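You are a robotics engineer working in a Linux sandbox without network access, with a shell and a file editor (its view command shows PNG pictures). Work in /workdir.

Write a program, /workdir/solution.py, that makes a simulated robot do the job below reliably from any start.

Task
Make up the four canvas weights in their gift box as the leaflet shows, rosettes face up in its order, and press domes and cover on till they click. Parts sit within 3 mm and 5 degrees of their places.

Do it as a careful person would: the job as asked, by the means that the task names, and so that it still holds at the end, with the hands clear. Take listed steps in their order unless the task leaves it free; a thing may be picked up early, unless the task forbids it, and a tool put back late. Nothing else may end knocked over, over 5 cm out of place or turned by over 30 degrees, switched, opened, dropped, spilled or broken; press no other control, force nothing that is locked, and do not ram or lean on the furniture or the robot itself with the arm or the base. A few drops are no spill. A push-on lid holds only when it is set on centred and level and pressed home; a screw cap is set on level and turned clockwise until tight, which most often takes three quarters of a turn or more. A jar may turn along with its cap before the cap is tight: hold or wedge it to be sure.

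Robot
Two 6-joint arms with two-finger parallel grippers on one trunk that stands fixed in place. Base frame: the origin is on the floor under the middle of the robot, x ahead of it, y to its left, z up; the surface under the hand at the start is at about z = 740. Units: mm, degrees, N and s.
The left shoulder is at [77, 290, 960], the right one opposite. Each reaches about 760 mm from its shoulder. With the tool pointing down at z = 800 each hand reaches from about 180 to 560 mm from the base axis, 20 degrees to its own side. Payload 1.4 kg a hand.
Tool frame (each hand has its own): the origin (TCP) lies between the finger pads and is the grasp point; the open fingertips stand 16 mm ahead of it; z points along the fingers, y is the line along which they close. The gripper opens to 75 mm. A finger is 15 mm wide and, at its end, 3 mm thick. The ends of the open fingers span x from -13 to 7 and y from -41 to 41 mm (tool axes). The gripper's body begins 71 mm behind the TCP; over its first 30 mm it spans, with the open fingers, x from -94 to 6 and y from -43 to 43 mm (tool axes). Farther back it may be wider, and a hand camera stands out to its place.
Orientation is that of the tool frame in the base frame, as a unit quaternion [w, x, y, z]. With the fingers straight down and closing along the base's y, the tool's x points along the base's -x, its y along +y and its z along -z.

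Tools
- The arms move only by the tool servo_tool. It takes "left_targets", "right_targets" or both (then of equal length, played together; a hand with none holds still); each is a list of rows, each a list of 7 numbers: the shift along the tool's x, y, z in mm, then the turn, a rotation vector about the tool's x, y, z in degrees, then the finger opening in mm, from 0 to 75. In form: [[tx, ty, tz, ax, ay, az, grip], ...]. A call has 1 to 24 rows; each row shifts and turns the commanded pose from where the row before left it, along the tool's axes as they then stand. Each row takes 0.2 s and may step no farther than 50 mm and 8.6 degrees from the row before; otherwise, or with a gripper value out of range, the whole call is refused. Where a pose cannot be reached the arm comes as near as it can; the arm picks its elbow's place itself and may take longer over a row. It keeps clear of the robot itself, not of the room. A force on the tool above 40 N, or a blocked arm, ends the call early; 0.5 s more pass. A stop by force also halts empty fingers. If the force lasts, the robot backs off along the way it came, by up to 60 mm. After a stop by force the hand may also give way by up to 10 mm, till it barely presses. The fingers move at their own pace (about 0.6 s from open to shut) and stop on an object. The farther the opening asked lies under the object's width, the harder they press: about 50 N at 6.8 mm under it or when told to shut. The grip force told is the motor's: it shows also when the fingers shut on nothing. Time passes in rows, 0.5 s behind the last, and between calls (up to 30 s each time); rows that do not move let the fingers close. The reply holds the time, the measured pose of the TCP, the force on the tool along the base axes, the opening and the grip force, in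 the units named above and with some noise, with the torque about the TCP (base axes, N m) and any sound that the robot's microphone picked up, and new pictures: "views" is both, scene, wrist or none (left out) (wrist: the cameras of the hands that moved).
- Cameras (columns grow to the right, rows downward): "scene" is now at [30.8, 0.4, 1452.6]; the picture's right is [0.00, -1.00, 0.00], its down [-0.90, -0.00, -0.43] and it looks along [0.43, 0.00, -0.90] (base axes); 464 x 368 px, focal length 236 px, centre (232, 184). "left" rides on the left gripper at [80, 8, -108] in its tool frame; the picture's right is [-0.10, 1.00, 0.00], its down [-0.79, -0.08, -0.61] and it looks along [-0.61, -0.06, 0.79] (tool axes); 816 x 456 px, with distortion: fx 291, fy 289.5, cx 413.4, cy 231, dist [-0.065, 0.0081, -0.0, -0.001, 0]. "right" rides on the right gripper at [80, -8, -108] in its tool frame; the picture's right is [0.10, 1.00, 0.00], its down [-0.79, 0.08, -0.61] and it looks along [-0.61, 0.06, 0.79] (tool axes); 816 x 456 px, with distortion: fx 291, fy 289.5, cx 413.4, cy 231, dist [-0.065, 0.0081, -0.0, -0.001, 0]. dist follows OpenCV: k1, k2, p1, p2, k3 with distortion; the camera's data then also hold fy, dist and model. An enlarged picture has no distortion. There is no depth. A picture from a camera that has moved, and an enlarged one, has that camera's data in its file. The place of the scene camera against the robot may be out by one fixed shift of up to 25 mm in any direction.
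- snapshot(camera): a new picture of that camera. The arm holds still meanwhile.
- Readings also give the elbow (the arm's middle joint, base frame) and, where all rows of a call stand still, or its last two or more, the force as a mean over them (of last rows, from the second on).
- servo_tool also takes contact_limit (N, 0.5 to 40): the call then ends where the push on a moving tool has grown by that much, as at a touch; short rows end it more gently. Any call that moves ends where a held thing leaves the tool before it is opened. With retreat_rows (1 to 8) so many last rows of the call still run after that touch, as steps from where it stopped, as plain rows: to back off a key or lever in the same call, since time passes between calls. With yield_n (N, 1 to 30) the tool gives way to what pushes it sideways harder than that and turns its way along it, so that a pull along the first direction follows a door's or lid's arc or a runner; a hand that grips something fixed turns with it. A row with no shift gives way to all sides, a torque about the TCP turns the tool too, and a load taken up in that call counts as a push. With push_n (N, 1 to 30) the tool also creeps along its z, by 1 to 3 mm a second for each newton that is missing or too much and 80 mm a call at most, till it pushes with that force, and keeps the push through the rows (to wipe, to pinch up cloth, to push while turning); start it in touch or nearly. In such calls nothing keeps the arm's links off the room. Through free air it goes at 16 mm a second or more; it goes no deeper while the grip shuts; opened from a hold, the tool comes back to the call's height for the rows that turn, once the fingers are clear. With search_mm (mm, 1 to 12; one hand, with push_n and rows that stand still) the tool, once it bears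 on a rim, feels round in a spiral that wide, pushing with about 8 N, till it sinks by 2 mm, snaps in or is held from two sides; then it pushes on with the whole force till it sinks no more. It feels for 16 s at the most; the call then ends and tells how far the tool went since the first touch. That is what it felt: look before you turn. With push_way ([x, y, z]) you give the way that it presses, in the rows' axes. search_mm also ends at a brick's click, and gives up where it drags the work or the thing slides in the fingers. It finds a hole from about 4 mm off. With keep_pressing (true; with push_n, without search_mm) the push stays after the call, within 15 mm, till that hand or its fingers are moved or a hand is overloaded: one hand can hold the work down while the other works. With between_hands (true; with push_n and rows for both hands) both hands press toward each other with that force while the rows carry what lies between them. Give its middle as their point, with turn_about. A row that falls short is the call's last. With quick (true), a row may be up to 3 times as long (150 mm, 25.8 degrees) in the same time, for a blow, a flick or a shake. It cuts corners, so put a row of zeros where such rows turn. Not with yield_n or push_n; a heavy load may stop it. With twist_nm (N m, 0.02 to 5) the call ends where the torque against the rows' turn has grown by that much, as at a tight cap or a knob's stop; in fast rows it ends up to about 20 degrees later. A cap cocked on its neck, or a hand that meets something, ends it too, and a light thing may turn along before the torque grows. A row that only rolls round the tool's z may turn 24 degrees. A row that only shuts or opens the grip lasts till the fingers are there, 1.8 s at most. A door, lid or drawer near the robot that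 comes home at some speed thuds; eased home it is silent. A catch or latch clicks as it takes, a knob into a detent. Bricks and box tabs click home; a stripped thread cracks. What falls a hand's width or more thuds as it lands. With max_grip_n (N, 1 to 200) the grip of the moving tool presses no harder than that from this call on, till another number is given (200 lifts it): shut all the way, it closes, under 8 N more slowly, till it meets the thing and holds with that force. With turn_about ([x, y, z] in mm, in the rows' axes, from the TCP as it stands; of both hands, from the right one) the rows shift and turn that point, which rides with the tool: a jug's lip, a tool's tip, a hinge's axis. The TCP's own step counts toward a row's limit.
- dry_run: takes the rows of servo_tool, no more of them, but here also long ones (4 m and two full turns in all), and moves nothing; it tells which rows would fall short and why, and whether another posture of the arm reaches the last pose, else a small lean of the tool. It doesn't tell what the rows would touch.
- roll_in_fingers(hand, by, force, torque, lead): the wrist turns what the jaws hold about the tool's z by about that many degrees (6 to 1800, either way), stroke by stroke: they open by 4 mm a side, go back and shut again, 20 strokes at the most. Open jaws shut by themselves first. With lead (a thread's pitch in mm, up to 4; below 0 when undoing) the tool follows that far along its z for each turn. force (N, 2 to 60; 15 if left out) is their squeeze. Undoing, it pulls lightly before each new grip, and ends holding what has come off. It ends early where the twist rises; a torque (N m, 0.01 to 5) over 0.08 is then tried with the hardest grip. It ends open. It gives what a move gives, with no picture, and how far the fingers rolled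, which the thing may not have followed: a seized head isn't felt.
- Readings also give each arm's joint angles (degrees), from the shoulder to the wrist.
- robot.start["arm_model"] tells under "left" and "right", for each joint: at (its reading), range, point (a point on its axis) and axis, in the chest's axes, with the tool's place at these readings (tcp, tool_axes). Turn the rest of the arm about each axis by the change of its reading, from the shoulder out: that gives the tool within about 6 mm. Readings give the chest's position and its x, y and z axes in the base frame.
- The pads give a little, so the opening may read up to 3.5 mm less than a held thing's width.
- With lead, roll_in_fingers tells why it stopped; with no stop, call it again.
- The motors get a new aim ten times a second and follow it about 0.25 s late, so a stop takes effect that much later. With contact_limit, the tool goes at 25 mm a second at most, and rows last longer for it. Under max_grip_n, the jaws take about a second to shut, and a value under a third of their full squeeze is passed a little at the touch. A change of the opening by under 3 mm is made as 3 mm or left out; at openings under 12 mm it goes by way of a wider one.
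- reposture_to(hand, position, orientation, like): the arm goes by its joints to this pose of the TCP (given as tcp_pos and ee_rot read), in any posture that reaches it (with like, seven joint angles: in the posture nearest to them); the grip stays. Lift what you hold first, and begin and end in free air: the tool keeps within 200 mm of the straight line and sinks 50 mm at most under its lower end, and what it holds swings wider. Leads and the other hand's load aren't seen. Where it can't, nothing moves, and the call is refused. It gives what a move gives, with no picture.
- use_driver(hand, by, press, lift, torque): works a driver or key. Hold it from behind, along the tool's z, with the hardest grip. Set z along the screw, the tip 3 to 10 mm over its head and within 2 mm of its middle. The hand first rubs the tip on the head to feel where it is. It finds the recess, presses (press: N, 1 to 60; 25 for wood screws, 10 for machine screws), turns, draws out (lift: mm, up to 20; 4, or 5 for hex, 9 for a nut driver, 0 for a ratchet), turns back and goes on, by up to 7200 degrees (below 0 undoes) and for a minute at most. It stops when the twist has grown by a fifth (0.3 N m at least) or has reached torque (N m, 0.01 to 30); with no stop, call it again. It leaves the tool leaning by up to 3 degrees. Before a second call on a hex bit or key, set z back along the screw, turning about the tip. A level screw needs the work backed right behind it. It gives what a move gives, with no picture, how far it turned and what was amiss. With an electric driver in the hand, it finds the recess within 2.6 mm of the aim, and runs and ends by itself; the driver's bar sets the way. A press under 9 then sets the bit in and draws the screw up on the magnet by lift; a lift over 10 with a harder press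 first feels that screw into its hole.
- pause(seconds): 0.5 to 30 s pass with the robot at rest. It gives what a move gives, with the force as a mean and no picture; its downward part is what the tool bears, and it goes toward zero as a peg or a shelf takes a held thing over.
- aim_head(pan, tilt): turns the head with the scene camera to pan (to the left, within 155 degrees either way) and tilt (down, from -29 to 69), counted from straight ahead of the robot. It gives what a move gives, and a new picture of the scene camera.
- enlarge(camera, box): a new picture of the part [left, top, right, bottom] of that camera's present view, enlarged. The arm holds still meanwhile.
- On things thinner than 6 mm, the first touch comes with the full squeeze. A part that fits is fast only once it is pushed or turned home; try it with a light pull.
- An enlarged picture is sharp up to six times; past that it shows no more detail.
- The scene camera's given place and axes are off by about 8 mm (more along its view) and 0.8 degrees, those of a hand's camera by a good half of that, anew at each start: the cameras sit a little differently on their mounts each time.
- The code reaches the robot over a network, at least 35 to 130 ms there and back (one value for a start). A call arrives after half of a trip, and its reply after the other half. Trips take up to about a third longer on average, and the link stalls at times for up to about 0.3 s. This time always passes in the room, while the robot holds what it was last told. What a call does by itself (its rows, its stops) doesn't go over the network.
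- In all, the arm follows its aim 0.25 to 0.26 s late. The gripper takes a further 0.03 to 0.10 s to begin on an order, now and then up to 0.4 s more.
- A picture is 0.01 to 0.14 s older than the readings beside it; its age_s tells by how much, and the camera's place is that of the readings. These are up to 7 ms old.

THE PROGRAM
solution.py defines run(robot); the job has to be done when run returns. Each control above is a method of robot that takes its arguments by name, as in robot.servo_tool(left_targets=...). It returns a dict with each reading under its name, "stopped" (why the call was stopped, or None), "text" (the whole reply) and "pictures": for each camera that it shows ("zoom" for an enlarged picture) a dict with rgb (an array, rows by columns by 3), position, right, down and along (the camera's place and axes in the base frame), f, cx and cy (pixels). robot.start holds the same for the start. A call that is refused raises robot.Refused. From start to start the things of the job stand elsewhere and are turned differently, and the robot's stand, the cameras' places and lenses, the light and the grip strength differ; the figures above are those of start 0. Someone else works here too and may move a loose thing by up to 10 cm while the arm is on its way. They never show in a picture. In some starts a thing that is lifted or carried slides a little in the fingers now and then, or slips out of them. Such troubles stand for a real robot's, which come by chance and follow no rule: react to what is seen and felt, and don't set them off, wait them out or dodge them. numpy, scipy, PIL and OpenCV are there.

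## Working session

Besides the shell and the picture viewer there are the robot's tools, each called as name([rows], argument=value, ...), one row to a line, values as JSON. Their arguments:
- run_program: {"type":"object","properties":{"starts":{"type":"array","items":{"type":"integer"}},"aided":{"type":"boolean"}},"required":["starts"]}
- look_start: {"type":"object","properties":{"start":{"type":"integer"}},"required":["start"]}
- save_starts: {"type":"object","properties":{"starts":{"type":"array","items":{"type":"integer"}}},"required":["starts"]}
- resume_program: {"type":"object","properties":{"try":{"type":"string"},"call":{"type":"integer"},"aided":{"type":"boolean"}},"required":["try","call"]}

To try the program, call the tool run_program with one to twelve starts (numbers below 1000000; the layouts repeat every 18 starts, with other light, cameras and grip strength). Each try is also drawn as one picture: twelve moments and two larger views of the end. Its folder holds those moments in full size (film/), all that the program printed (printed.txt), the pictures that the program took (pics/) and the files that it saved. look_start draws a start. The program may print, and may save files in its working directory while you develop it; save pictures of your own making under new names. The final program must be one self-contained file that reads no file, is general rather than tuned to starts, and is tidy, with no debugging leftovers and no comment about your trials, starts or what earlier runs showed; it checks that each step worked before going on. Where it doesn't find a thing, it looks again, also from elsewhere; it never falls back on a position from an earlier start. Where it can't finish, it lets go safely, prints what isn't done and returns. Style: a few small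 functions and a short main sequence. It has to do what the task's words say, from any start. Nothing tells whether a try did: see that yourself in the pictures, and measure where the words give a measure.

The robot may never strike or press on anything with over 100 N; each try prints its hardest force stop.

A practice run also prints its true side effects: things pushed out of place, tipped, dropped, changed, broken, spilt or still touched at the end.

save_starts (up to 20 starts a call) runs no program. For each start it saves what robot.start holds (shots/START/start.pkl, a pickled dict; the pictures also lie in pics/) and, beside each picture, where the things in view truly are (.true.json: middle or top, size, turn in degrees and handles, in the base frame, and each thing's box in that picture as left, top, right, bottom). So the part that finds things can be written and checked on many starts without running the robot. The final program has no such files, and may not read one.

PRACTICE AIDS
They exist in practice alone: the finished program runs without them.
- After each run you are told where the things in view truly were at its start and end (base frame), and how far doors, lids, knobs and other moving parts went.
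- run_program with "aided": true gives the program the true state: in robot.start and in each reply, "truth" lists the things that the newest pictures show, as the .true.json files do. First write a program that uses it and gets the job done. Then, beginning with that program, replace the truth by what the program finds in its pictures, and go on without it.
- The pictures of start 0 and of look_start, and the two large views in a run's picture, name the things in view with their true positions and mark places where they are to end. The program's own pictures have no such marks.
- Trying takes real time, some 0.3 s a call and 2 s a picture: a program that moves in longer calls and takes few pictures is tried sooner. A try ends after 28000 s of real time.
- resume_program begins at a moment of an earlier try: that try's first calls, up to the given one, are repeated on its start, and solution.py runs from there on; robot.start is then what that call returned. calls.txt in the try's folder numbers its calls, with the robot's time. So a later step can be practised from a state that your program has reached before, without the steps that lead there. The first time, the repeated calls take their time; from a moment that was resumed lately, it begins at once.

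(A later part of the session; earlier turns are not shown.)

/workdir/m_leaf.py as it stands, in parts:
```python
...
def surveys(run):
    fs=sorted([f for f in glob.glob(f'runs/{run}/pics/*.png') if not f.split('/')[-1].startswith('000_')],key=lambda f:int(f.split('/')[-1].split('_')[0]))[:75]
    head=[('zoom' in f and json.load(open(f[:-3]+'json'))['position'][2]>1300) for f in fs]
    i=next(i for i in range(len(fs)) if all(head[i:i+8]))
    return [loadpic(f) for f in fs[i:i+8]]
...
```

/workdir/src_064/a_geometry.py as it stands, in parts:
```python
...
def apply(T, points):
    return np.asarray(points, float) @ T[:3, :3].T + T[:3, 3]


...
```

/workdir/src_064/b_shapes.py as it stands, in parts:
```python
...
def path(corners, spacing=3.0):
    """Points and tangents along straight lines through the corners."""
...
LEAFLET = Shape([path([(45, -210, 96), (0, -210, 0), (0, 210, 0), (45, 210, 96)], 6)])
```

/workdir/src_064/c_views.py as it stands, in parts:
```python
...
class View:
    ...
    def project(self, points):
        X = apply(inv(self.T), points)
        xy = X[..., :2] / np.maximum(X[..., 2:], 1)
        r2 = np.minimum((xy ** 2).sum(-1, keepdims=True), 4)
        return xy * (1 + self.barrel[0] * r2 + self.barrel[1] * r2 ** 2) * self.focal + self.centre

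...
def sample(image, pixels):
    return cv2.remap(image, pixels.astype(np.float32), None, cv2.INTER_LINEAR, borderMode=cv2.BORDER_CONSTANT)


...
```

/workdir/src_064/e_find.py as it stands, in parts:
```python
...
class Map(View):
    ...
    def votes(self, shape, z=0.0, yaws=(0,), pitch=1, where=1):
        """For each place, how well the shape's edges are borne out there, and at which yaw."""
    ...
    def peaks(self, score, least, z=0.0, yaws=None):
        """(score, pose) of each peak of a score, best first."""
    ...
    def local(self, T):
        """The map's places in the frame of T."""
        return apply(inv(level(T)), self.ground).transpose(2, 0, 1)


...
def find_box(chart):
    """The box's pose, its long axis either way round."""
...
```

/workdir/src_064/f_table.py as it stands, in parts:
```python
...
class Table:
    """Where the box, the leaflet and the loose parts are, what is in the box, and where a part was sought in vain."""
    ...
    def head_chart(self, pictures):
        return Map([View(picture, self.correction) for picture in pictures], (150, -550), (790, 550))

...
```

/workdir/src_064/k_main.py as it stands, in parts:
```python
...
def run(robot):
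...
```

```bash
cd /workdir && cat src/j_cover.py src/k_main.py
```

```text
# ---------------------------------------------------------------- the cover

COVER_CARRY = 54
# The cover's way down: its height over the seat; then its shift along and across and its pitch and roll toward the leading corner.
ABOVE, OVER_DOMES, OVER_RIM = (46, 0, 0, 0, 0), (28, 0, 0, 1, 2), (17, 2.5, 1.7, 2.5, 3.5)
HOOKED, SNUG, SEATED = (12, 2.5, 1.7, 2.5, 3.5), (11, -2.5, -1.5, 2.5, 3.5), (0, 0, 0, 0, 0)
SWING_DOWN = ((6, -2.5, -0.7, 2.5, 0), (0, -2.5, 0, 2.5, 0), (-3, -1, 0, 0, 0))


class CoverLoad(Load):
    """The cover between the fingers. If they lean sideways, it keeps its pose unless it turns square to them."""

    def __init__(self, arm, part):
        super().__init__(arm, part)
        self.square, self.held = self.held, inv(arm.tip) @ part.T

    def in_fingers(self):
        return 56 < self.arm.width < 70

    def measure(self, views, search=False):
        self.check()
        if self.arm.width < 60.5 and abs(self.held[1, 2]) > 0.08:
            self.held = self.square
        best = fit(views, COVER, self.T, (2, 1, 1, 1, 1, 0.5), reaches=(2, 1.5, 1, 0.7, 0.5))
        if search or best[1] < 0.5:
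            poses = self.T @ variations((14, 2, 6, 0, 5, 0), (1, 2, 1.5, 1, 0.5, 1))
            best = best_of([best, match(views, COVER, poses, (2, 1, 2, 1, 1, 0.5))])
        note(held=twist(inv(self.T) @ best[0]), sup=best[1]); [show(view, [(COVER, best[0])], "held") for view in views]  #D
        if best[1] < 0.35:
            raise Trouble("the cover cannot be made out in the fingers")
        self.held = inv(self.arm.tip) @ best[0]


def cover_grips():
    """(awkwardness, pose of the fingertips on the cover) for grips across it, easiest first."""
    grips = []
    for along, tilt, side in product((0, -20, 20, -40, 40), (0, 10, -10, 20, -20, 30), (0, 7, -7, 14, -14, 20, -20)):
        drop = 30 * abs(np.sin(np.radians(side)))
        reach = drop + 18 - 0.45 * abs(side)
        middle = -np.tan(np.radians(side)) * (reach + drop) / 2
        grip = pose((along, 0, COVER_SIZE[2]), (side, 0, 0)) @ pose((0, middle, -reach), (0, 180 - tilt, 0))
        sight = apply(inv(grip), COVER_ENDS[1]) - CAMERA
        far_end_hidden = sight[2] < -0.6 * sight[0]
        grips.append((abs(along) / 15 + abs(tilt) / 10 + (side / 7) ** 2 + 6 * far_end_hidden, grip))
    return sorted(grips, key=lambda grip: grip[0])


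def cover_way(table, arm, cover, grip):
    """(cost, turn) of the easier way round in which the cover, held by this grip, is brought down on the box."""
    def cost(T):
        swing = abs(azimuth_of((inv(cover) @ T)[:3, 0]))
        strain = arm.strain(T @ grip) + arm.strain(raised(T, COVER_CARRY) @ grip) + 0.02 * swing
        return strain if strain == np.inf else strain + 0.1 * table.elbow_in_sight(arm, T @ grip)
    return min((cost(table.cover_seat() @ pose(turn=UP * turn)), turn) for turn in (0, 180))


def plan_cover(job, part):
    """(cost, arm, the cover's pose either way round, grip) of the easiest way to carry the cover to the box."""
    best = (np.inf, None, None, None)
    for (awkward, grip), arm, turn in product(cover_grips(), job.arms, (0, 180)):
        if awkward > best[0]:
            break
        T = part.T @ pose(turn=UP * turn)
        cost = awkward + job.table.cost(arm, T @ grip, 75, [part])
        if cost < best[0]:
            best = min(best, (cost + cover_way(job.table, arm, T, grip)[0], arm, T, grip), key=lambda plan: plan[0])
    return best


def close_box(job):
    """One go at getting the cover on. True once it is seen on the box and has clicked."""
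    if not job.load:
        if job.table.missing("cover") and confirm_cover(job):
            return True
        fetch_cover(job)
    return deliver_cover(job)


def fetch_cover(job):
    """Grips the cover and lifts it."""
    table, part = job.table, job.search("cover")[0]
    _, arm, T, grip = plan_cover(job, part)
    note("== cover", arm and arm.side, _, arm and twist(grip), end=True)  #D
    if arm is None:
        job.doubt(part, "is out of reach")
    job.use(None)
    table.head_view()
    part.T, arm.opening, above = T, 75, T @ grip @ pose(-50 * UP)
    arm.travel(above, max(above[2, 3], TABLE + 75))
    job.find_again(arm, part, 12)
    for back, within in ((30, (1.5, 3)), (0, (1.5, 2))):
        arm.settle(part.T @ grip @ pose(-back * UP), within)
        job.find_again(arm, part, 3)
    miss = twist(inv(part.T @ grip) @ arm.tip)
    note(miss=miss)  #D
    if (abs(miss[:3]) > (15, 5, 5)).any():
        raise Trouble("the fingers do not get round the cover")
    job.lift(arm, part, CoverLoad)


def deliver_cover(job):
    """Brings the cover down on the box, trying one corner after another, and lets go."""
    load = job.load
    cost, turn = cover_way(job.table, job.use(load.arm), load.part.T, inv(load.held))
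    load.tries += 1
    if cost == np.inf or load.tries > 1:
        return put_back(job)
    for corner in ((1, 1), (-1, -1), (1, -1), (-1, 1)):
        if hook_on(job.table, load, turn, *corner) or job.snaps() > job.heard:
            return job.let_go()
    raise Trouble("the cover does not go down on the box")


def hook_on(table, load, turn, end, side):
    """Lowers the cover over the domes, hooks a corner over the rim of the box, draws it snug and swings the rest down.
    True if it is then seen to be down."""
    arm = load.arm

    def place(stage):
        height, along, across, pitch, roll = stage
        return table.cover_seat() @ pose(turn=UP * turn) @ pose((end * along, side * across, height), (-side * roll, end * pitch, 0))

    def miss(stage):
        """How far the cover's ends are seen to be from where they should be."""
        view = arm.look(apply(load.T, COVER_BLOCK))
        table.track_box(view)
        load.measure([view, table.head_view(arm)], search=stage == ABOVE)
        note("rel", stage[0], twist(inv(place(SEATED)) @ load.T), arm.force, end=True)  #D
        return apply(load.T, COVER_ENDS) - apply(place(stage), COVER_ENDS)

    def move(stage, within=1):
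        arm.settle(load.hand(place(stage)), (within, within), apply(load.held, COVER_ENDS))
        return miss(stage)

    def centre(stage, within):
        for attempt in range(1, 5):
            off = move(stage, within)
            if norm(off[:, :2], axis=1).max() < within + 0.4 * attempt:
                break
        return norm(off[:, :2], axis=1).max() < 4 and off[:, 2].mean() < 5
    above = load.hand(raised(place(SEATED), COVER_CARRY))
    arm.travel(above, above[2, 3])
    if not (centre(ABOVE, 2) and centre(OVER_DOMES, 1.5) and centre(OVER_RIM, 1)):
        return False
    move(HOOKED)
    move(SNUG)
    arm.glide(*(load.hand(place(stage)) for stage in SWING_DOWN), step=2)
    return miss(SEATED)[:, 2].max() < 6


def put_back(job):
    """Returns the cover to where it was picked up."""
    load, arm = job.load, job.load.arm
    above = load.hand(raised(load.part.T, COVER_CARRY + 8))
    arm.travel(above, above[2, 3])
    arm.settle(load.hand(raised(load.part.T, 1)), (2, 1.5))
    load.check()
    job.table.loose.append(load.part)
    job.let_go()


def confirm_cover(job):
    """Presses home a cover that sits on the box. False if there is none, or if it has to be gripped anew."""
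    table = job.table
    for along in (0, -70, 70):
        plan = table.access(job.arms, Part("cover", table.cover_seat() @ pose((along, 0, 0))))
        arm = job.use(plan.arm)

        def hand(height):
            return hand_pose(apply(table.cover_seat(), (along, 0, COVER_SIZE[2] + height)), plan.azimuth, plan.tilt)
        arm.opening = 75
        arm.travel(hand(40), hand(40)[2, 3])
        T = cover_on_box(table, arm)
        if T is None:
            job.account_for("cover")
            return False
        if job.snaps() > job.heard:
            return True
        miss = apply(T, COVER_ENDS) - apply(table.cover_seat(), COVER_ENDS)
        if norm(miss[:, :2], axis=1).max() > 8 or miss[:, 2].max() > KINDS["cover"].proud:
            break
        if press_home(arm, hand(1)):
            return True
    table.loose.append(Part("cover", T))
    return False


def cover_on_box(table, arm):
    """The pose of a cover that lies on the box, or None."""
    view, best = arm.look(apply(table.cover_seat(), COVER_BLOCK)), (None, 0.45)
    table.track_box(view)
    for height, reach, step, doubt in ((1, (0,) * 6, 1, 0), (4, (8, 8, 6, 8, 2, 2), (2, 1.5, 2, 4, 1, 1), 0.1),
                                       (20, (24, 24, 18, 0, 8, 8), (4, 3, 6, 1, 4, 2), 0.12)):
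        if best[1] < 0.65:
            poses = raised(table.cover_seat(), height) @ variations(reach, step)
            T, support = match(view, COVER, poses, (3, 3, 3, 4, 2, 1), step=np.max(step) / 2, reaches=(2.5, 1.5, 1, 0.7, 0.5))
            top = fit(view, COVER_TOP, T, (2, 2, 2, 2, 1, 1))[1]
            note("RES", twist(inv(table.cover_seat()) @ T), support, top)  #D
            best = best_of([best, (T, (support - doubt) * (top > 0.58))])
    note(end=True); show(view, [(COVER, table.cover_seat() if best[0] is None else best[0])], "onbox")  #D
    return best[0]


# ---------------------------------------------------------------- the job

def finish(job):
    """Sets down what is still in the fingers and takes the hands away."""
    for _ in range(2):
        try:
            if job.load and job.load.in_fingers():
                (put_back if job.load.part.name == "cover" else set_down)(job)
            return job.use(None)
        except (Trouble, job.table.robot.Refused) as trouble:
            print("While clearing the hands:", trouble)


def run(robot):
    robot = Counted(robot)  #D
    job, stages = Job(robot), ["shells", "slugs", "discs", "domes", "cover"]
    try:
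        job.get_ready()
        checkpoint(job, "ready")  #D
        for names in (["shell"] * 4, ["slug"] * 4, job.order, ["dome"] * 4):
            for name, pocket in zip(names, POCKETS):
                job.persist(14, install, name, pocket)
            checkpoint(job, stages[0])  #D
            stages.pop(0)
        job.persist(9, close_box)
        print("The box is made up and closed.")
    except (Trouble, robot.Refused) as trouble:
        print(f"Not done: {', '.join(stages)} ({trouble}).")
    finish(job)
```

```bash
cd /workdir && cat src/a_geometry.py src/b_shapes.py src/c_views.py
```

```text
"""Makes up four canvas weights in their gift box: shells, slugs, rosette discs, domes, cover.

The head camera finds the parts. The hand cameras calibrate the arms on the box and measure each
part before it is gripped, in the fingers and in its place. Units: mm, degrees, N.
"""
from collections import namedtuple
from itertools import permutations, product

import cv2
import numpy as np
from numpy.linalg import inv, norm
from scipy.ndimage import gaussian_filter1d
from scipy.optimize import least_squares
from scipy.spatial.transform import Rotation

TABLE = 740.0
UP = np.array([0.0, 0.0, 1.0])


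class Trouble(Exception):
    """A step did not work."""


# ---------------------------------------------------------------- poses

def pose(shift=(0, 0, 0), turn=(0, 0, 0)):
    """The 4 x 4 matrix of a shift and a rotation vector."""
    T = np.eye(4)
    T[:3, :3] = cv2.Rodrigues(np.radians(np.array(turn, float)))[0]
    T[:3, 3] = shift
    return T


def twist(T):
    """Shift and rotation vector of a pose, as six numbers."""
    return np.r_[T[:3, 3], Rotation.from_matrix(T[:3, :3]).as_rotvec(degrees=True)]


def apply(T, points):
    return np.asarray(points, float) @ T[:3, :3].T + T[:3, 3]


def heading(azimuth):
    return np.array([np.cos(np.radians(azimuth)), np.sin(np.radians(azimuth)), 0.0])


def azimuth_of(vector):
    return np.degrees(np.arctan2(vector[1], vector[0]))


def lean_of(T):
    return np.degrees(np.arccos(np.clip(T[2, 2], -1, 1)))


def level(T, z=None):
    """The same pose without its lean."""
    return pose([T[0, 3], T[1, 3], T[2, 3] if z is None else z], UP * azimuth_of(T[:3, 0]))


def hand_pose(tip, azimuth, tilt, side=0):
    """Fingertips at tip, the camera looking along azimuth, the fingers leaning that way by tilt and to its left by side."""
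    return pose(tip, UP * azimuth) @ pose(turn=(side, 0, 0)) @ pose(turn=(0, 180 - tilt, 0))


def raised(T, by):
    return pose(UP * by) @ T


def between(A, B, share):
    step = twist(inv(A) @ B) * share
    return A @ pose(step[:3], step[3:])


def variations(reach, step):
    """Poses on a grid round the identity; reach and step are each a shift and a rotation vector."""
    spans = [np.arange(-round(r / s), round(r / s) + 1) * s for r, s in zip(reach, np.broadcast_to(step, 6))]
    shifts = np.array(list(product(*spans[:3])))
    poses = np.array([pose(turn=turn) for turn in product(*spans[3:])])[:, None].repeat(len(shifts), 1)
    poses[:, :, :3, 3] = shifts
    return poses.reshape(-1, 4, 4)


# ---------------------------------------------------------------- shapes

def circle(radius, z, x=0.0):
    angle = np.arange(60) * np.pi / 30
    out = np.c_[np.cos(angle), np.sin(angle), 0 * angle]
    return np.c_[radius * out + [x, 0, z], np.cross(UP, out)]


def path(corners, spacing=3.0):
    """Points and tangents along straight lines through the corners."""
    pieces = []
    for a, b in zip(np.array(corners[:-1], float), np.array(corners[1:], float)):
        count = int(np.ceil(norm(b - a) / spacing))
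        share = (np.arange(count)[:, None] + 0.5) / count
        pieces.append(np.c_[a + share * (b - a), np.tile((b - a) / norm(b - a), (count, 1))])
    return np.vstack(pieces)


def rectangle(length, width, z):
    return path([(x * length / 2, y * width / 2, z) for x, y in ((-1, -1), (1, -1), (1, 1), (-1, 1), (-1, -1))])


class Shape:
    """The sharp edges of a thing, a test for points inside it and its round wall (radius, foot, top).
    The origin is the middle of its foot."""

    def __init__(self, edges, inside=None, wall=None):
        edges = np.vstack(edges)
        self.points, self.tangents, self.wall = edges[:, :3], edges[:, 3:], wall
        self.inside = inside or (lambda X: np.zeros(X.shape[:-1], bool))

    def edges(self, eye):
        """Points and tangents of the edges, with the flanks of the wall as seen from eye."""
        edges = [np.c_[self.points, self.tangents]]
        if self.wall and norm(eye[:2]) > 2 * self.wall[0]:
            radius, foot, top = self.wall
            for side in (-1, 1):
                flank = radius * heading(azimuth_of(eye) + side * np.degrees(np.arccos(radius / norm(eye[:2]))))
                edges.append(path([flank + UP * (foot + 1), flank + UP * (top - 1)], 1.5))
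        return np.hsplit(np.vstack(edges), 2)


def turned(corners, rings):
    """A round thing from its corners (radius, z) and solid rings (inner, outer, foot, top), the wall's first."""
    def inside(X):
        r, z = np.hypot(X[..., 0], X[..., 1]), X[..., 2]
        return np.any([(r >= a) & (r < b) & (z > foot) & (z < top) for a, b, foot, top in rings], axis=0)
    return Shape([circle(*corner) for corner in corners], inside, rings[0][1:])


def joined(parts):
    """One shape of several (shape, place)."""
    edges = [np.c_[apply(T, shape.points), shape.tangents @ T[:3, :3].T] for shape, T in parts]
    return Shape(edges, lambda X: np.any([shape.inside(apply(inv(T), X)) for shape, T in parts], axis=0))


def inside_box(X):
    x, y, z = abs(X[..., 0]), abs(X[..., 1]), X[..., 2]
    pocket = (np.hypot(abs(x - 56) - 28, y) < 24.4) & (z > 10)
    return ((x < 118) & (y < 30) & (z < 8) | (x < 113.6) & (y < 27.2) & (z < 16)) & ~pocket


def finger_outline(opening):
    outline = np.array([(-24.2, 0, -21.5), (-5.2, 0, -0.3), (5.1, 0, 0), (5.4, 2.8, 0.5), (5.8, 6.8, -23.1)])
    return Shape([path((outline + [0, opening / 2, 0]) * [1, side, 1], 1.0) for side in (-1, 1)])


POCKETS = (-84, -28, 28, 84)
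COLOURS = ("red", "yellow", "green", "blue")
BOX = Shape([rectangle(236, 60, 0), rectangle(236, 60, 8), rectangle(227.2, 54.4, 8), rectangle(227.2, 54.4, 16)]
            + [circle(r, z, x) for x in POCKETS for r, z in ((24.4, 16), (24.4, 10), (12, 10))], inside_box)
SHELL = turned([(24, 0), (24, 15), (21.2, 15), (21.2, 19.2), (20.4, 20), (18.9, 20), (18.9, 15), (16.5, 15)],
               [(16.5, 24, 0, 15), (0, 24, 0, 4), (15.5, 24, 4, 14), (18.9, 21.2, 15, 19.2), (18.9, 20.4, 19, 20)])
SLUG = turned([(14, 12), (15, 11), (15, 1)], [(0, 15, 1, 11), (0, 14, 0, 12)])
SLUG_FACE = Shape([circle(14, 12)])
DISC = turned([(18.5, 0), (18.5, 4)], [(0, 18.5, 0, 4)])
DOME = turned([(24, 0), (24, 10.5), (23.5, 11), (21.5, 11)],
              [(0, 24, 0, 10.5), (0, 23.5, 10, 11), (0, 20.5, 11, 13.5), (0, 17, 13, 16), (0, 10, 15, 18)])
COVER_SIZE = (232.4, 60.0, 40.9)
COVER = Shape([rectangle(*COVER_SIZE[:2], z) for z in (0, 3.2, COVER_SIZE[2] - 3.2, COVER_SIZE[2])])
COVER_TOP = Shape([rectangle(*COVER_SIZE[:2], z) for z in (COVER_SIZE[2] - 3.2, COVER_SIZE[2])])
COVER_BLOCK = np.array(list(product((-128, 128), (-40, 40), (-8, 41))))
COVER_ENDS = np.array([(-112, 0, 0), (112, 0, 0)])
LEAFLET = Shape([path([(45, -210, 96), (0, -210, 0), (0, 210, 0), (45, 210, 96)], 6)])


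# ---------------------------------------------------------------- pictures

# Ranges of hue (degrees), saturation and brightness (the table's is 1).
TINTS = {"red": (340, 372, 0.5, 1, 0.15, 9), "yellow": (38, 66, 0.5, 1, 0.3, 9), "green": (90, 165, 0.4, 1, 0.12, 9),
         "blue": (205, 240, 0.6, 1, 0.2, 9), "purple": (250, 305, 0.35, 1, 0.04, 9), "gold": (22, 60, 0.25, 1, 0.15, 1.2),
         "navy": (205, 250, 0.2, 0.62, 0.08, 0.9), "grey": (0, 360, 0, 0.2, 0.3, 9), "pale": (0, 360, 0, 0.42, 0.4, 9)}


def camera_pose(picture):
    T = pose(picture["position"])
    T[:3, :3] = Rotation.from_matrix(np.c_[picture["right"], picture["down"], picture["along"]]).as_matrix()
    return T


class View:
    """A picture with its camera's pose; free marks the pixels that the fingers do not hide."""

    def __init__(self, picture, correction=np.eye(4), white=None):
        self.image, self.white = picture["rgb"].astype(np.float32), white
        self.T = correction @ camera_pose(picture)
        self.focal = np.array([picture["f"], picture.get("fy", picture["f"])])
        self.centre = np.array([picture["cx"], picture["cy"]])
        self.barrel = picture.get("dist", (0, 0))[:2]
        self.size = np.array(self.image.shape[1::-1])
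        self.free = np.ones(self.image.shape[:2], np.float32)

    def project(self, points):
        X = apply(inv(self.T), points)
        xy = X[..., :2] / np.maximum(X[..., 2:], 1)
        r2 = np.minimum((xy ** 2).sum(-1, keepdims=True), 4)
        return xy * (1 + self.barrel[0] * r2 + self.barrel[1] * r2 ** 2) * self.focal + self.centre

    def scale(self, point):
        """Pixels per millimetre at a point."""
        return self.focal[0] / norm(point - self.T[:3, 3])

    def frame(self, points):
        """The box, within the picture, that holds these points."""
        pixels = self.project(points)
        low = np.clip(pixels.min(0), 0, self.size - 24)
        return [int(v) for v in np.r_[low, np.clip(pixels.max(0), low + 24, self.size)]]

    def hide(self, points):
        """Marks the pixels that a thing with these corners hides."""
        cv2.fillConvexPoly(self.free, cv2.convexHull(self.project(points).clip(-9000, 9000).astype(np.int32)), 0)

    def table_colour(self):
        colours = self.image[self.free > 0]
        return np.median(colours[colours.sum(1) >= np.median(colours.sum(1))], axis=0)

    def tint(self, name):
        """Marks the pixels of this tint."""
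        first, last, dull, rich, dark, bright = TINTS[name]
        white = self.table_colour() if self.white is None else self.white
        hue, saturation, value = cv2.split(cv2.cvtColor(np.float32(self.image / white), cv2.COLOR_RGB2HSV))
        return self.free * (((hue - first) % 360 <= last - first) & (saturation >= dull) & (saturation <= rich)
                            & (value >= dark) & (value <= bright))

    def tinted(self, name, points):
        """The share of these points that show this tint."""
        pixels = self.project(points)[None]
        return sample(self.tint(name), pixels).sum() / max(sample(self.free, pixels).sum(), 0.4 * len(points))

    def edge_offsets(self, pixels, normals, reach):
        """How far along each normal the nearest clear edge lies, and how clear it is (0 to 1)."""
        steps = np.arange(-reach - 3, reach + 3.01, 0.5)
        lines = pixels[:, None] + steps[:, None] * normals[:, None]
        profile = sum(sample(self.image, lines + aside * normals[:, None, ::-1] * [-1, 1]) for aside in (-1.5, 0, 1.5)) / 3
        slope = 2 * norm(gaussian_filter1d(profile, 2, axis=1, order=1), axis=2) / (profile.mean((1, 2))[:, None] + 25)
        peak = (slope >= np.roll(slope, 1, 1)) & (slope > np.roll(slope, -1, 1)) & (abs(steps) <= reach) & (slope > 0.015)
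        clear = peak * np.tanh(slope / 0.06)
        best = (clear * np.exp(-(steps / reach) ** 2)).argmax(1).clip(1, len(steps) - 2)
        a, b, c = (slope[np.arange(len(best)), best + k] for k in (-1, 0, 1))
        offsets = steps[best] + 0.25 * (a - c) / np.minimum(a - 2 * b + c, -1e-6)
        return offsets.clip(-reach, reach), clear[np.arange(len(best)), best]


def sample(image, pixels):
    return cv2.remap(image, pixels.astype(np.float32), None, cv2.INTER_LINEAR, borderMode=cv2.BORDER_CONSTANT)


def edge_field(image, blur):
    """Each pixel's edge direction as a vector of twice its angle, of length 0 (flat) to 1 (clear edge)."""
    smooth = cv2.GaussianBlur(image, (0, 0), 0.8)
    light = 8 * (smooth.mean(2, keepdims=True) + 25)
    gx, gy = cv2.Sobel(smooth, -1, 1, 0) / light, cv2.Sobel(smooth, -1, 0, 1) / light
    field = np.dstack([(gx * gx - gy * gy).sum(2), (2 * gx * gy).sum(2)])
    field /= (gx * gx + gy * gy).sum(2, keepdims=True) + 0.04 ** 2
    return cv2.GaussianBlur(field, (0, 0), blur)


def doubled(normals):
    return np.stack([normals[..., 0] ** 2 - normals[..., 1] ** 2, 2 * normals[..., 0] * normals[..., 1]], -1)


def outline(view, shape, T, others=()):
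    """The shape's edge points that the view shows, with their pixels and normals."""
    edges, tangents = shape.edges(apply(inv(T), view.T[:3, 3]))
    points = apply(T, edges)
    toward = view.T[:3, 3] - points
    steps = np.r_[0.3, np.arange(1, 20, 0.7), np.arange(20, 90, 1.5)]
    rays = points[:, None] + toward[:, None] / norm(toward, axis=1)[:, None, None] * steps[:, None]
    pixels = view.project(points)
    shown = (sample(view.free, pixels[None])[0] > 0.99) & ((pixels > 5) & (pixels < view.size - 6)).all(1)
    for other, place in [(shape, T), *others]:
        shown &= ~other.inside(apply(inv(place), rays)).any(1)
    along = view.project(apply(T, edges + 0.1 * tangents)) - pixels
    normals = along[:, ::-1] * [1, -1] / (norm(along, axis=1)[:, None] + 1e-9)
    return edges[shown], pixels[shown], normals[shown]


def align(views, shape, poses, others, step, count):
    """Of these poses, which lie step apart, so many distinct ones whose edges lie best on those in one view or several."""
    T, scores = poses[len(poses) // 2], np.zeros(len(poses))
    for view in np.atleast_1d(views):
        points, _, normals = outline(view, shape, T, others)
        if len(points) < 12:
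            continue
        keep = slice(None, None, len(points) // 150 + 1)
        field = edge_field(view.image, 0.4 * step * view.scale(T[:3, 3])) * view.free[..., None]
        for first in range(0, len(poses), 4000):
            some = poses[first:first + 4000]
            placed = points[keep] @ some[:, :3, :3].transpose(0, 2, 1) + some[:, None, :3, 3]
            scores[first:first + 4000] += (sample(field, view.project(placed)) * doubled(normals[keep])).sum((1, 2))
    found = []
    while len(found) < count and scores.max() > 0:
        found.append(poses[scores.argmax()])
        scores[norm(poses[:, :3, 3] - found[-1][:3, 3], axis=1) < 1.8 * step] = 0
    return found


def edge_misses(view, shape, T, others, reach):
    """For each edge point shown: how its pixel moves with T, how far the picture's edge is, how clear, and the reach in pixels."""
    points, pixels, normals = outline(view, shape, T, others)
    if len(points) < 12:
        return np.zeros((0, 9))
    reach = max(2.0, reach * view.scale(T[:3, 3]))
    moved = [view.project(apply(T @ pose(step[:3], step[3:]), points)) for step in 0.01 * np.eye(6)]
    slopes = 100 * ((np.array(moved) - pixels) * normals).sum(2).T
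    return np.column_stack([slopes, *view.edge_offsets(pixels, normals, reach), np.full(len(points), reach)])


def fit(views, shape, T, spread, others=(), reaches=(1.5, 1, 0.7, 0.5)):
    """Refines T on the edges in one view or several; spread says how far it may move.
    Returns the pose and the share of the outline that the pictures bear out."""
    prior, support = T, 0.0
    for reach in reaches:
        misses = np.vstack([edge_misses(view, shape, T, others, reach) for view in np.atleast_1d(views)])
        if not len(misses):
            return T, 0.0
        slopes, (offsets, clear, span) = misses[:, :6], misses[:, 6:].T
        stiff, away, step = np.diag(1 / np.square(spread)), twist(inv(prior) @ T), np.zeros(6)
        for softness in (1, 0.5, 0.25, 0.2):
            weights = 0.5 * clear ** 2 / (1 + ((slopes @ step - offsets) / (softness * span)) ** 2) ** 2
            step = np.linalg.solve(slopes.T * weights @ slopes + stiff, slopes.T * weights @ offsets - stiff @ away)
        T = T @ pose(step[:3], step[3:])
        support = np.mean((abs(slopes @ step - offsets) < 1.0) & (clear > 0))
    return T, support


def best_of(fits):
    return max(fits, key=lambda found: found[1])


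def match(views, shape, poses, spread, others=(), step=1.0, count=3, **options):
    """The best fit that starts from the middle one of these poses or from one of those that align best."""
    middle = poses[len(poses) // 2]
    starts = [T for T in align(views, shape, poses, others, step, count) if not np.array_equal(T, middle)]
    return best_of(fit(views, shape, T, spread, others, **options) for T in [middle, *starts])
```

```bash
cd /workdir && cat src/e_find.py; cat m_leaf.py; echo -----; cat m_leaf3.py; echo ----; cat dv.py; echo ---; cat xdev.py; echo; cat m_plan2.py
```

```text
# ---------------------------------------------------------------- finding things

class Map(View):
    """Views from one place, redrawn as seen straight down at a pixel a millimetre."""

    def __init__(self, views, low, high):
        x, y = np.meshgrid(np.arange(low[0], high[0]), np.arange(high[1], low[1], -1))
        self.ground = np.dstack([x, y, np.full(x.shape, TABLE)]).astype(np.float32)
        total, count = 0, 0
        for view in views:
            pixels = view.project(self.ground)
            shown = sample(view.free, pixels) > 0.99
            blurred = cv2.GaussianBlur(view.image, (0, 0), 0.35 * view.scale(self.ground.mean((0, 1))))
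            total, count = total + sample(blurred, pixels) * shown[..., None], count + shown
        eye = views[0].T[:3, 3]
        super().__init__(dict(rgb=total / np.maximum(count, 1)[..., None], position=eye, right=(1, 0, 0), down=(0, -1, 0),
                              along=(0, 0, -1), f=eye[2] - TABLE, cx=eye[0] - low[0], cy=high[1] - eye[1]))
        self.free = cv2.erode(np.float32(count > 0), np.ones((5, 5)))
        self.field = edge_field(self.image, 0.8) * self.free[..., None]
        self.white = self.table_colour() if views[0].white is None else views[0].white

    def layer(self, image, z):
        """An image of this map, for things at height z."""
        return sample(image, self.project(self.ground + np.float32(UP * z)))

    def share(self, name, inner, outer, z):
        """For each place, the share of a ring round it that has this tint."""
        r = np.hypot(*np.mgrid[-outer:outer + 1, -outer:outer + 1])
        ring = np.float32((r >= inner) & (r <= outer))
        tinted, shown = (cv2.filter2D(self.layer(mask, z), -1, ring / ring.sum(), borderType=0)
                         for mask in (self.tint(name), self.free))
        return tinted / np.maximum(shown, 0.6)

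    def votes(self, shape, z=0.0, yaws=(0,), pitch=1, where=1):
        """For each place, how well the shape's edges are borne out there, and at which yaw."""
        heights = np.round(shape.points[:, 2] / 2) * 2 if np.ptp(shape.points[:, 2]) < 50 else np.round(shape.points[:, 2] / 12) * 12
        layers = {h: cv2.blur(self.layer(self.field * where, z + h), (2 * pitch - 1,) * 2)[::pitch, ::pitch] for h in set(heights)}
        reach = int(norm(shape.points[:, :2], axis=1).max() / pitch) + 2
        scores = []
        for yaw in yaws:
            spin = pose(turn=UP * yaw)
            cells = np.round(apply(spin, shape.points)[:, :2] * [1, -1] / pitch).astype(int) + reach
            ways = doubled(apply(spin, shape.tangents)[:, 1::-1]) / len(cells)
            score = 0
            for (h, layer), part in product(layers.items(), (0, 1)):
                kernel = np.zeros((2 * reach + 1,) * 2, np.float32)
                np.add.at(kernel, tuple(cells[heights == h, ::-1].T), ways[heights == h, part])
                score = score + cv2.filter2D(layer[..., part], -1, kernel, borderType=0)
            scores.append(score)
        return [cv2.resize(np.float32(a), tuple(self.size), interpolation=cv2.INTER_NEAREST)
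                for a in (np.max(scores, 0), np.array(yaws)[np.argmax(scores, 0)])]

    def peaks(self, score, least, z=0.0, yaws=None):
        """(score, pose) of each peak of a score, best first."""
        score, found = score.copy(), []
        while score.max() > least and len(found) < 8:
            row, column = np.unravel_index(score.argmax(), score.shape)
            found.append((score.max(), pose(self.ground[row, column] + UP * z, UP * (0 if yaws is None else yaws[row, column]))))
            cv2.circle(score, (int(column), int(row)), 28, 0, -1)
        return found

    def local(self, T):
        """The map's places in the frame of T."""
        return apply(inv(level(T)), self.ground).transpose(2, 0, 1)


def find_round(chart, name, z):
    """For each place on the chart, how much it looks like a round part whose foot is z above the table."""
    if name in COLOURS:
        rim = chart.share(name, 11, 18, z + 4) - chart.share(name, 23, 27, z + 4) / 2
        return rim * np.clip(chart.share("pale", 0, 9, z + 5) * 6, 0, 1)
    if name == "shell":
        score = chart.share("purple", 0, 23, z + 12)
    elif name == "slug":
        plain = np.minimum(chart.share("grey", 0, 12, z + 12), 1 - 4 * chart.share("gold", 16, 26, z + 6))
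        score = chart.votes(SLUG, z)[0] * np.clip(plain * 1.3, 0, 1)
    else:
        ring = chart.share("gold", 19, 26, z + 6) - chart.share("gold", 0, 13, z + 6) - chart.share("gold", 33, 38, z + 6)
        score = chart.votes(DOME, z)[0].clip(0) * np.clip(ring * 3, 0, 1)
    return score * (chart.share("grey", 32, 38, 0) > 0.3)


def likeness(view, name, T):
    """How much of a part's own colour the view shows where the part would be; a slug is known by what it hides."""
    tint, radius, z = {"shell": ("purple", 17, 20), "slug": ("purple", 13, 12), "dome": ("gold", 23.5, 10.5)}.get(name, (name, 17.3, 4))
    points = apply(T, circle(radius, z)[:, :3])
    if name == "dome":
        points = points[np.argsort(norm(points - view.T[:3, 3], axis=1))[:30]]
    return abs((name == "slug") - view.tinted(tint, points))


def find_box(chart):
    """The box's pose, its long axis either way round."""
    mask = cv2.morphologyEx(chart.layer(chart.tint("navy"), 12), cv2.MORPH_OPEN, np.ones((3, 3)))
    mask = cv2.morphologyEx(np.uint8(mask > 0.5), cv2.MORPH_CLOSE, np.ones((5, 5)))
    for contour in sorted(cv2.findContours(mask, cv2.RETR_EXTERNAL, cv2.CHAIN_APPROX_SIMPLE)[0], key=cv2.contourArea)[::-1]:
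        (column, row), (length, width), angle = cv2.minAreaRect(contour)
        if 205 < max(length, width) < 270 and 45 < min(length, width) < 85:
            return pose(chart.ground[int(row), int(column)], UP * (-angle if length > width else 90 - angle))
    return None

from dv import *
from multiprocessing import Pool
import os
def surveys(run):
    fs=sorted([f for f in glob.glob(f'runs/{run}/pics/*.png') if not f.split('/')[-1].startswith('000_')],key=lambda f:int(f.split('/')[-1].split('_')[0]))[:75]
    head=[('zoom' in f and json.load(open(f[:-3]+'json'))['position'][2]>1300) for f in fs]
    i=next(i for i in range(len(fs)) if all(head[i:i+8]))
    return [loadpic(f) for f in fs[i:i+8]]
def prep(run):
    s=int(run.split('start')[1]); ps=surveys(run)
    tb=Table(None); tb.correction=np.eye(4)
    t=[t for t in true_things(s) if 'box base' in t['name']][0]
    true=pose([*t['centre'][:2],TABLE],UP*t['yaw'])
    raw=tb.head_chart(ps); seen=box_on_chart(raw,BOX,true); tb.box=true
    tb.correction=level(true)@inv(level(seen))
    return tb,ps,raw,level(seen,TABLE)
def one(run):
    tb,ps,raw,seen=prep(run); ch=tb.head_chart(ps)
    score,yaws=ch.votes(LEAFLET,0,np.arange(-30,31,2),2)
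    found=ch.peaks(score*(ch.ground[...,0]>tb.box[0,3]+60),0.2,0,yaws)
    im=ch.image.clip(0,255).astype(np.uint8)[...,::-1].copy()
    for u in ch.project(apply(found[0][1],LEAFLET.points)): cv2.circle(im,(int(u[0]),int(u[1])),4,(0,0,255) if found[0][0]>0.3 else (255,0,0),-1)
    im=cv2.resize(np.rot90(im).copy(),None,fx=.36,fy=.36,interpolation=cv2.INTER_AREA); cv2.putText(im,run[9:]+' %.2f'%found[0][0],(4,220),0,.6,(0,255,255),2)
    return run,[(round(float(s),2),twist(T)[[0,1,5]].round().tolist()) for s,T in found[:3]],im
if __name__=='__main__':
    runs=['061_start%d'%s for s in range(89,101)]+['064_start%d'%s for s in range(101,113)]
    out=Pool(4).map(one,runs)
    for r,f,_ in out: print(r,f)
    mont([o[2] for o in out],'/tmp/leaf.jpg',4,1.0)
-----
from m_leaf import *
cv2.setNumThreads(1)
FOOT=path([(0,-200,0),(0,200,0)],6)[:,:3]
def bright(ch,X): return np.median(sample(ch.image,ch.project(X)[None]).sum(2))
def two(run):
    try: ps=surveys(run)
    except Exception: return None
    s=int(run.split('start')[1]); tb=Table(None); tb.correction=np.eye(4); ch=tb.head_chart(ps)
    box=find_box(ch)
    score,yaws=ch.votes(LEAFLET,0,np.arange(-30,31,2),2)
    score=score*(ch.ground[...,0]>box[0,3]+60)
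    top=ch.peaks(score,0.3,0,yaws)
    x,y,_=ch.local(top[0][1])
    false=ch.peaks(score*(x<-25),0.25,0,yaws)
    r=lambda T:[bright(ch,apply(T,FOOT+(d,0,0)))/max(bright(ch,apply(T,FOOT-(d,0,0))),1) for d in (6,10,16)]
    return s,top[0][0],top[0][1][0,3],r(top[0][1]),np.max([r(T) for _,T in false] or [[0,0,0]],0)
runs={}
for r in sorted(os.listdir('runs')):
    if 'start' in r and int(r[:3])>=30 and os.path.exists(f'runs/{r}/pics') and len(os.listdir(f'runs/{r}/pics'))>200: runs[r.split('start')[1]]=r
out=[o for o in Pool(4).map(two,list(runs.values())) if o]
np.set_printoptions(precision=2)
for o in out:
    if o[0]%18==1: print(o[0],round(o[1],2),o[2],np.array(o[3]),o[4])
rest=[o for o in out if o[0]%18!=1]
print(len(rest),'true min',np.min([o[3] for o in rest],0),'5%',np.percentile([o[3] for o in rest],5,0),'false max',np.max([o[4] for o in rest],0),'95%',np.percentile([o[4] for o in rest],95,0))
print(sorted((round(o[3][1],2),o[0]) for o in rest)[:6]); print(sorted((round(o[4][1],2),o[0]) for o in rest)[-6:])
----
import glob,json,pickle,sys,time
exec(''.join(open(f).read() for f in sorted(glob.glob('/workdir/src/*.py')))+open('/workdir/xdev.py').read())
from mont import mont
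def loadpic(png):
    d=json.load(open(png[:-4]+'.json'));d['rgb']=cv2.imread(png)[...,::-1].copy();return d
def true_things(s): 
    out={}
    for c in ('scene','left','right'):
        for t in json.load(open('/workdir/shots/%d/pics/000_%s.true.json'%(s%18,c)))['things']: out[tuple(t['centre'])]=t
    return list(out.values())
---

import pickle
np.set_printoptions(precision=1,suppress=True,linewidth=200)
NSAVE=[0];DEV={};LINE=[];LOG=open('log.txt','a') if __name__!='dv' else None
TRACE=open('trace.txt','a') if LOG else None
def fmt(v):
    if isinstance(v,np.ndarray): return '['+' '.join('%.1f'%x for x in v.ravel())+']'
    if isinstance(v,(float,np.floating)): return '%.2f'%v
    return str(v)[:150]
def note(*a,end=False,**k):
    LINE.extend([fmt(x) for x in a]+['%s=%s'%(n,fmt(v)) for n,v in k.items()])
    if end:
        if LOG: LOG.write('%d| '%NSAVE[0]+' '.join(LINE)+'\n');LOG.flush()
        else: print(' '.join(LINE))
        LINE.clear()
def show(view,items,name,others=()):
    im=cv2.cvtColor(view.image.clip(0,255).astype(np.uint8),cv2.COLOR_RGB2BGR);NSAVE[0]+=1
    if not LOG: return
    pickle.dump(dict(view={k:v for k,v in view.__dict__.items() if k not in('image','free')},rgb=cv2.imencode('.jpg',im,[1,96])[1],free=cv2.imencode('.png',view.free.astype(np.uint8))[1],T=[T for _,T in items],others=[T for _,T in others]),open('v%03d_%s.pkl'%(NSAVE[0],name),'wb'))
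    for k,(shape,T) in enumerate(items):
        _,u,_=outline(view,shape,T,[o for j,o in enumerate(items) if j!=k]+list(others))
        for q in u: cv2.circle(im,(int(q[0]*16),int(q[1]*16)),10,[(0,255,0),(0,255,255),(255,255,0)][k%3],-1,cv2.LINE_AA,4)
    cv2.imwrite('v%03d_%s.jpg'%(NSAVE[0],name),im)
def loadview(f):
    d=pickle.load(open(f,'rb'));v=View.__new__(View);v.__dict__.update(d['view']);v.image=cv2.imdecode(d['rgb'],1)[...,::-1].astype(np.float32);v.free=cv2.imdecode(d['free'],0).astype(np.float32);return v,d['T'],d['others']
def extra(r): return {q[:25]:v for q,v in r.items() if not q.startswith(('left_','right_','chest','head','arm_model')) and 'joints allow' not in q and 'stops so far' not in q and q not in('text','truth','pictures','time') and v is not None}
class Counted:
    def __init__(s,robot,n=0): s.r=robot;s.n=n;s.start=robot.start;s.Refused=robot.Refused
    def __getattr__(s,k):
        def f(**a):
            s.n+=1;r=getattr(s.r,k)(**a)
            for h in ('left','right'):
                if a.get('hand')==h: a[h+'_targets']=[[-1]*7]
                if h+'_targets' in a: TRACE.write('%d v%d %s rows%d g%.0f %s F%s w%.1f gf%.0f q%s %s\n'%(s.n,NSAVE[0],h[0],len(a[h+'_targets']),a[h+'_targets'][-1][6],r[h+'_tcp_pos'],r[h+'_force'],r[h+'_grip_width'],r[h+'_gripper_force'],r[h+'_joint angles'],extra(r) or ''));TRACE.flush()
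            return r
        return f
def checkpoint(job,label=''):
    t=job.table;n=t.robot.n
    d=dict(n=n,arms=[{k:v for k,v in a.__dict__.items() if k not in('robot','reply')} for a in job.arms],order=job.order,head=t.head.__dict__,
      table={k:v for k,v in t.__dict__.items() if k not in('robot','head','chart','loose','placed')},loose=[(p.name,p.T) for p in t.loose],placed=[(p.name,p.T) for p in t.placed])
    pickle.dump(d,open('ck%04d_%s.pkl'%(n,label),'wb'))
def restore(robot,f):
    d=pickle.load(open(f,'rb'));robot=Counted(robot,d['n']);job=Job.__new__(Job);job.arms=[];job.order=d['order'];job.robot=robot;job.load=None;job.heard=0
    for s in d['arms']: a=Arm.__new__(Arm);a.__dict__.update(s);a.robot=robot;a.snaps=0;a.shunned=[];a.reply=robot.start;a.first_read=s['first_read'] if 'first_read' in s else inv(s['lens_to_tool']);job.arms.append(a)
    t=job.table=Table.__new__(Table);t.__dict__.update(d['table']);t.robot=robot;t.head=View.__new__(View);t.head.__dict__.update(d['head']);t.chart=None;t.blanks=[];t.vacated=[]
    t.loose=[Part(*p) for p in d['loose']];t.placed=[Part(*p) for p in d['placed']];return job

from dv import *
from multiprocessing import Pool
class R: start=pickle.load(open('shots/15/start.pkl','rb'))
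arms=[Arm(R,'left'),Arm(R,'right')]
def one(s):
    t0=time.time();th=true_things(s)
    tb=Table.__new__(Table);tb.placed=[];tb.leaflet=None;tb.loose=[]
    t=[t for t in th if 'box' in t['name']][0];tb.box=pose([*t['centre'][:2],TABLE],UP*t['yaw']);k=0
    for t in th:
        n=[n for n in ('shell','slug','disc','dome') if n in t['name']]
        if n:
            n=n[0]
            if n=='disc': n=COLOURS[k%4];k+=1
            tb.loose.append(Part(n,pose([*t['centre'][:2],TABLE+14*(n in COLOURS)])))
    out='%2d box %s|'%(s,tb.box[:2,3])
    for stage in ('shell','slug','disc','dome'):
        for k in range(4):
            name=COLOURS[k] if stage=='disc' else stage;g=tb.over_seat(name,POCKETS[k])
            parts=sorted(tb.lying(name),key=lambda p:p.T[1,3])
            if not parts: continue
            rank=sum(tb.over_seat(name,x)[1]<g[1] for x in POCKETS if x>POCKETS[k]);p=parts[min(rank,len(parts)-1)]
            pl=tb.plan(arms,p,g,relay=15)
            out+=' %s'%('X' if pl[0]==np.inf else '%s%d:%.0f'%(pl[1].side[0],pl[2],pl[0]));tb.loose.remove(p);tb.placed.append(Part(name,tb.seat(name,POCKETS[k])))
        out+=' |'
    return out+'%.0fs'%(time.time()-t0)
for o in Pool(4).map(one,range(18)): print(o)
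```

```bash
cd /workdir && cat > m_leaf4.py <<'EOF'
from m_leaf import *
cv2.setNumThreads(1)
FOOT=path([(0,-200,0),(0,200,0)],6)[:,:3]
def strip(ch,T,d): return sample(ch.image,ch.project(apply(T,FOOT+(d,0,0)))[None]).sum(2)
def two(run):
    try: ps=surveys(run)
    except Exception: return None
    s=int(run.split('start')[1]); tb=Table(None); tb.correction=np.eye(4); ch=tb.head_chart(ps)
    box=find_box(ch)
    score,yaws=ch.votes(LEAFLET,0,np.arange(-30,31,2),2)
    score=score*(ch.ground[...,0]>box[0,3]+60)
    top=ch.peaks(score,0.3,0,yaws)
    if not top: return None
    x,y,_=ch.local(top[0][1])
    false=ch.peaks(score*(x<-25),0.25,0,yaws)
    r=lambda T:[np.median(strip(ch,T,6))/max(np.percentile(strip(ch,T,-6),p),1) for p in (50,80)]
    return s,top[0][0],top[0][1][0,3],r(top[0][1]),np.max([r(T) for _,T in false] or [[0,0]],0)
if __name__=='__main__':
    runs={}
    for r in sorted(os.listdir('runs')):
        if 'start' in r and int(r[:3])>=30 and os.path.exists(f'runs/{r}/pics') and len(os.listdir(f'runs/{r}/pics'))>200: runs[r.split('start')[1]]=r
    out=[o for o in Pool(2).map(two,list(runs.values())) if o]
    np.set_printoptions(precision=2)
    for o in out:
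        if o[0]%18==1: print(o[0],round(o[1],2),o[2],np.array(o[3]),o[4])
    rest=[o for o in out if o[0]%18!=1]
    print(len(rest),'true min',np.min([o[3] for o in rest],0),'false max',np.max([o[4] for o in rest],0))
    print(sorted((round(o[3][1],2),o[0]) for o in rest)[:6]); print(sorted((round(o[4][1],2),o[0]) for o in rest)[-6:])
EOF
time python3 m_leaf4.py
```

```text
19 0.38 774.0 [1.52 1.47] [1.1  1.08]
37 0.38 662.0 [1.11 1.09] [1.03 0.95]
55 0.41 772.0 [1.6  1.55] [1.11 1.09]
73 0.51 758.0 [1.62 1.59] [1.11 1.09]
91 0.38 668.0 [1.1  1.08] [1.   0.96]
109 0.38 684.0 [1.09 1.04] [0.99 0.93]
70 true min [1.43 1.34] false max [3.56 3.01]
[(np.float32(1.34), 76), (np.float32(1.36), 102), (np.float32(1.38), 48), (np.float32(1.4), 65), (np.float32(1.4), 78), (np.float32(1.4), 97)]
[(np.float32(2.71), 64), (np.float32(2.71), 83), (np.float32(2.77), 47), (np.float32(2.85), 85), (np.float32(2.93), 65), (np.float32(3.01), 101)]
real	3m30.938s
user	6m44.075s
sys	0m2.112s
```

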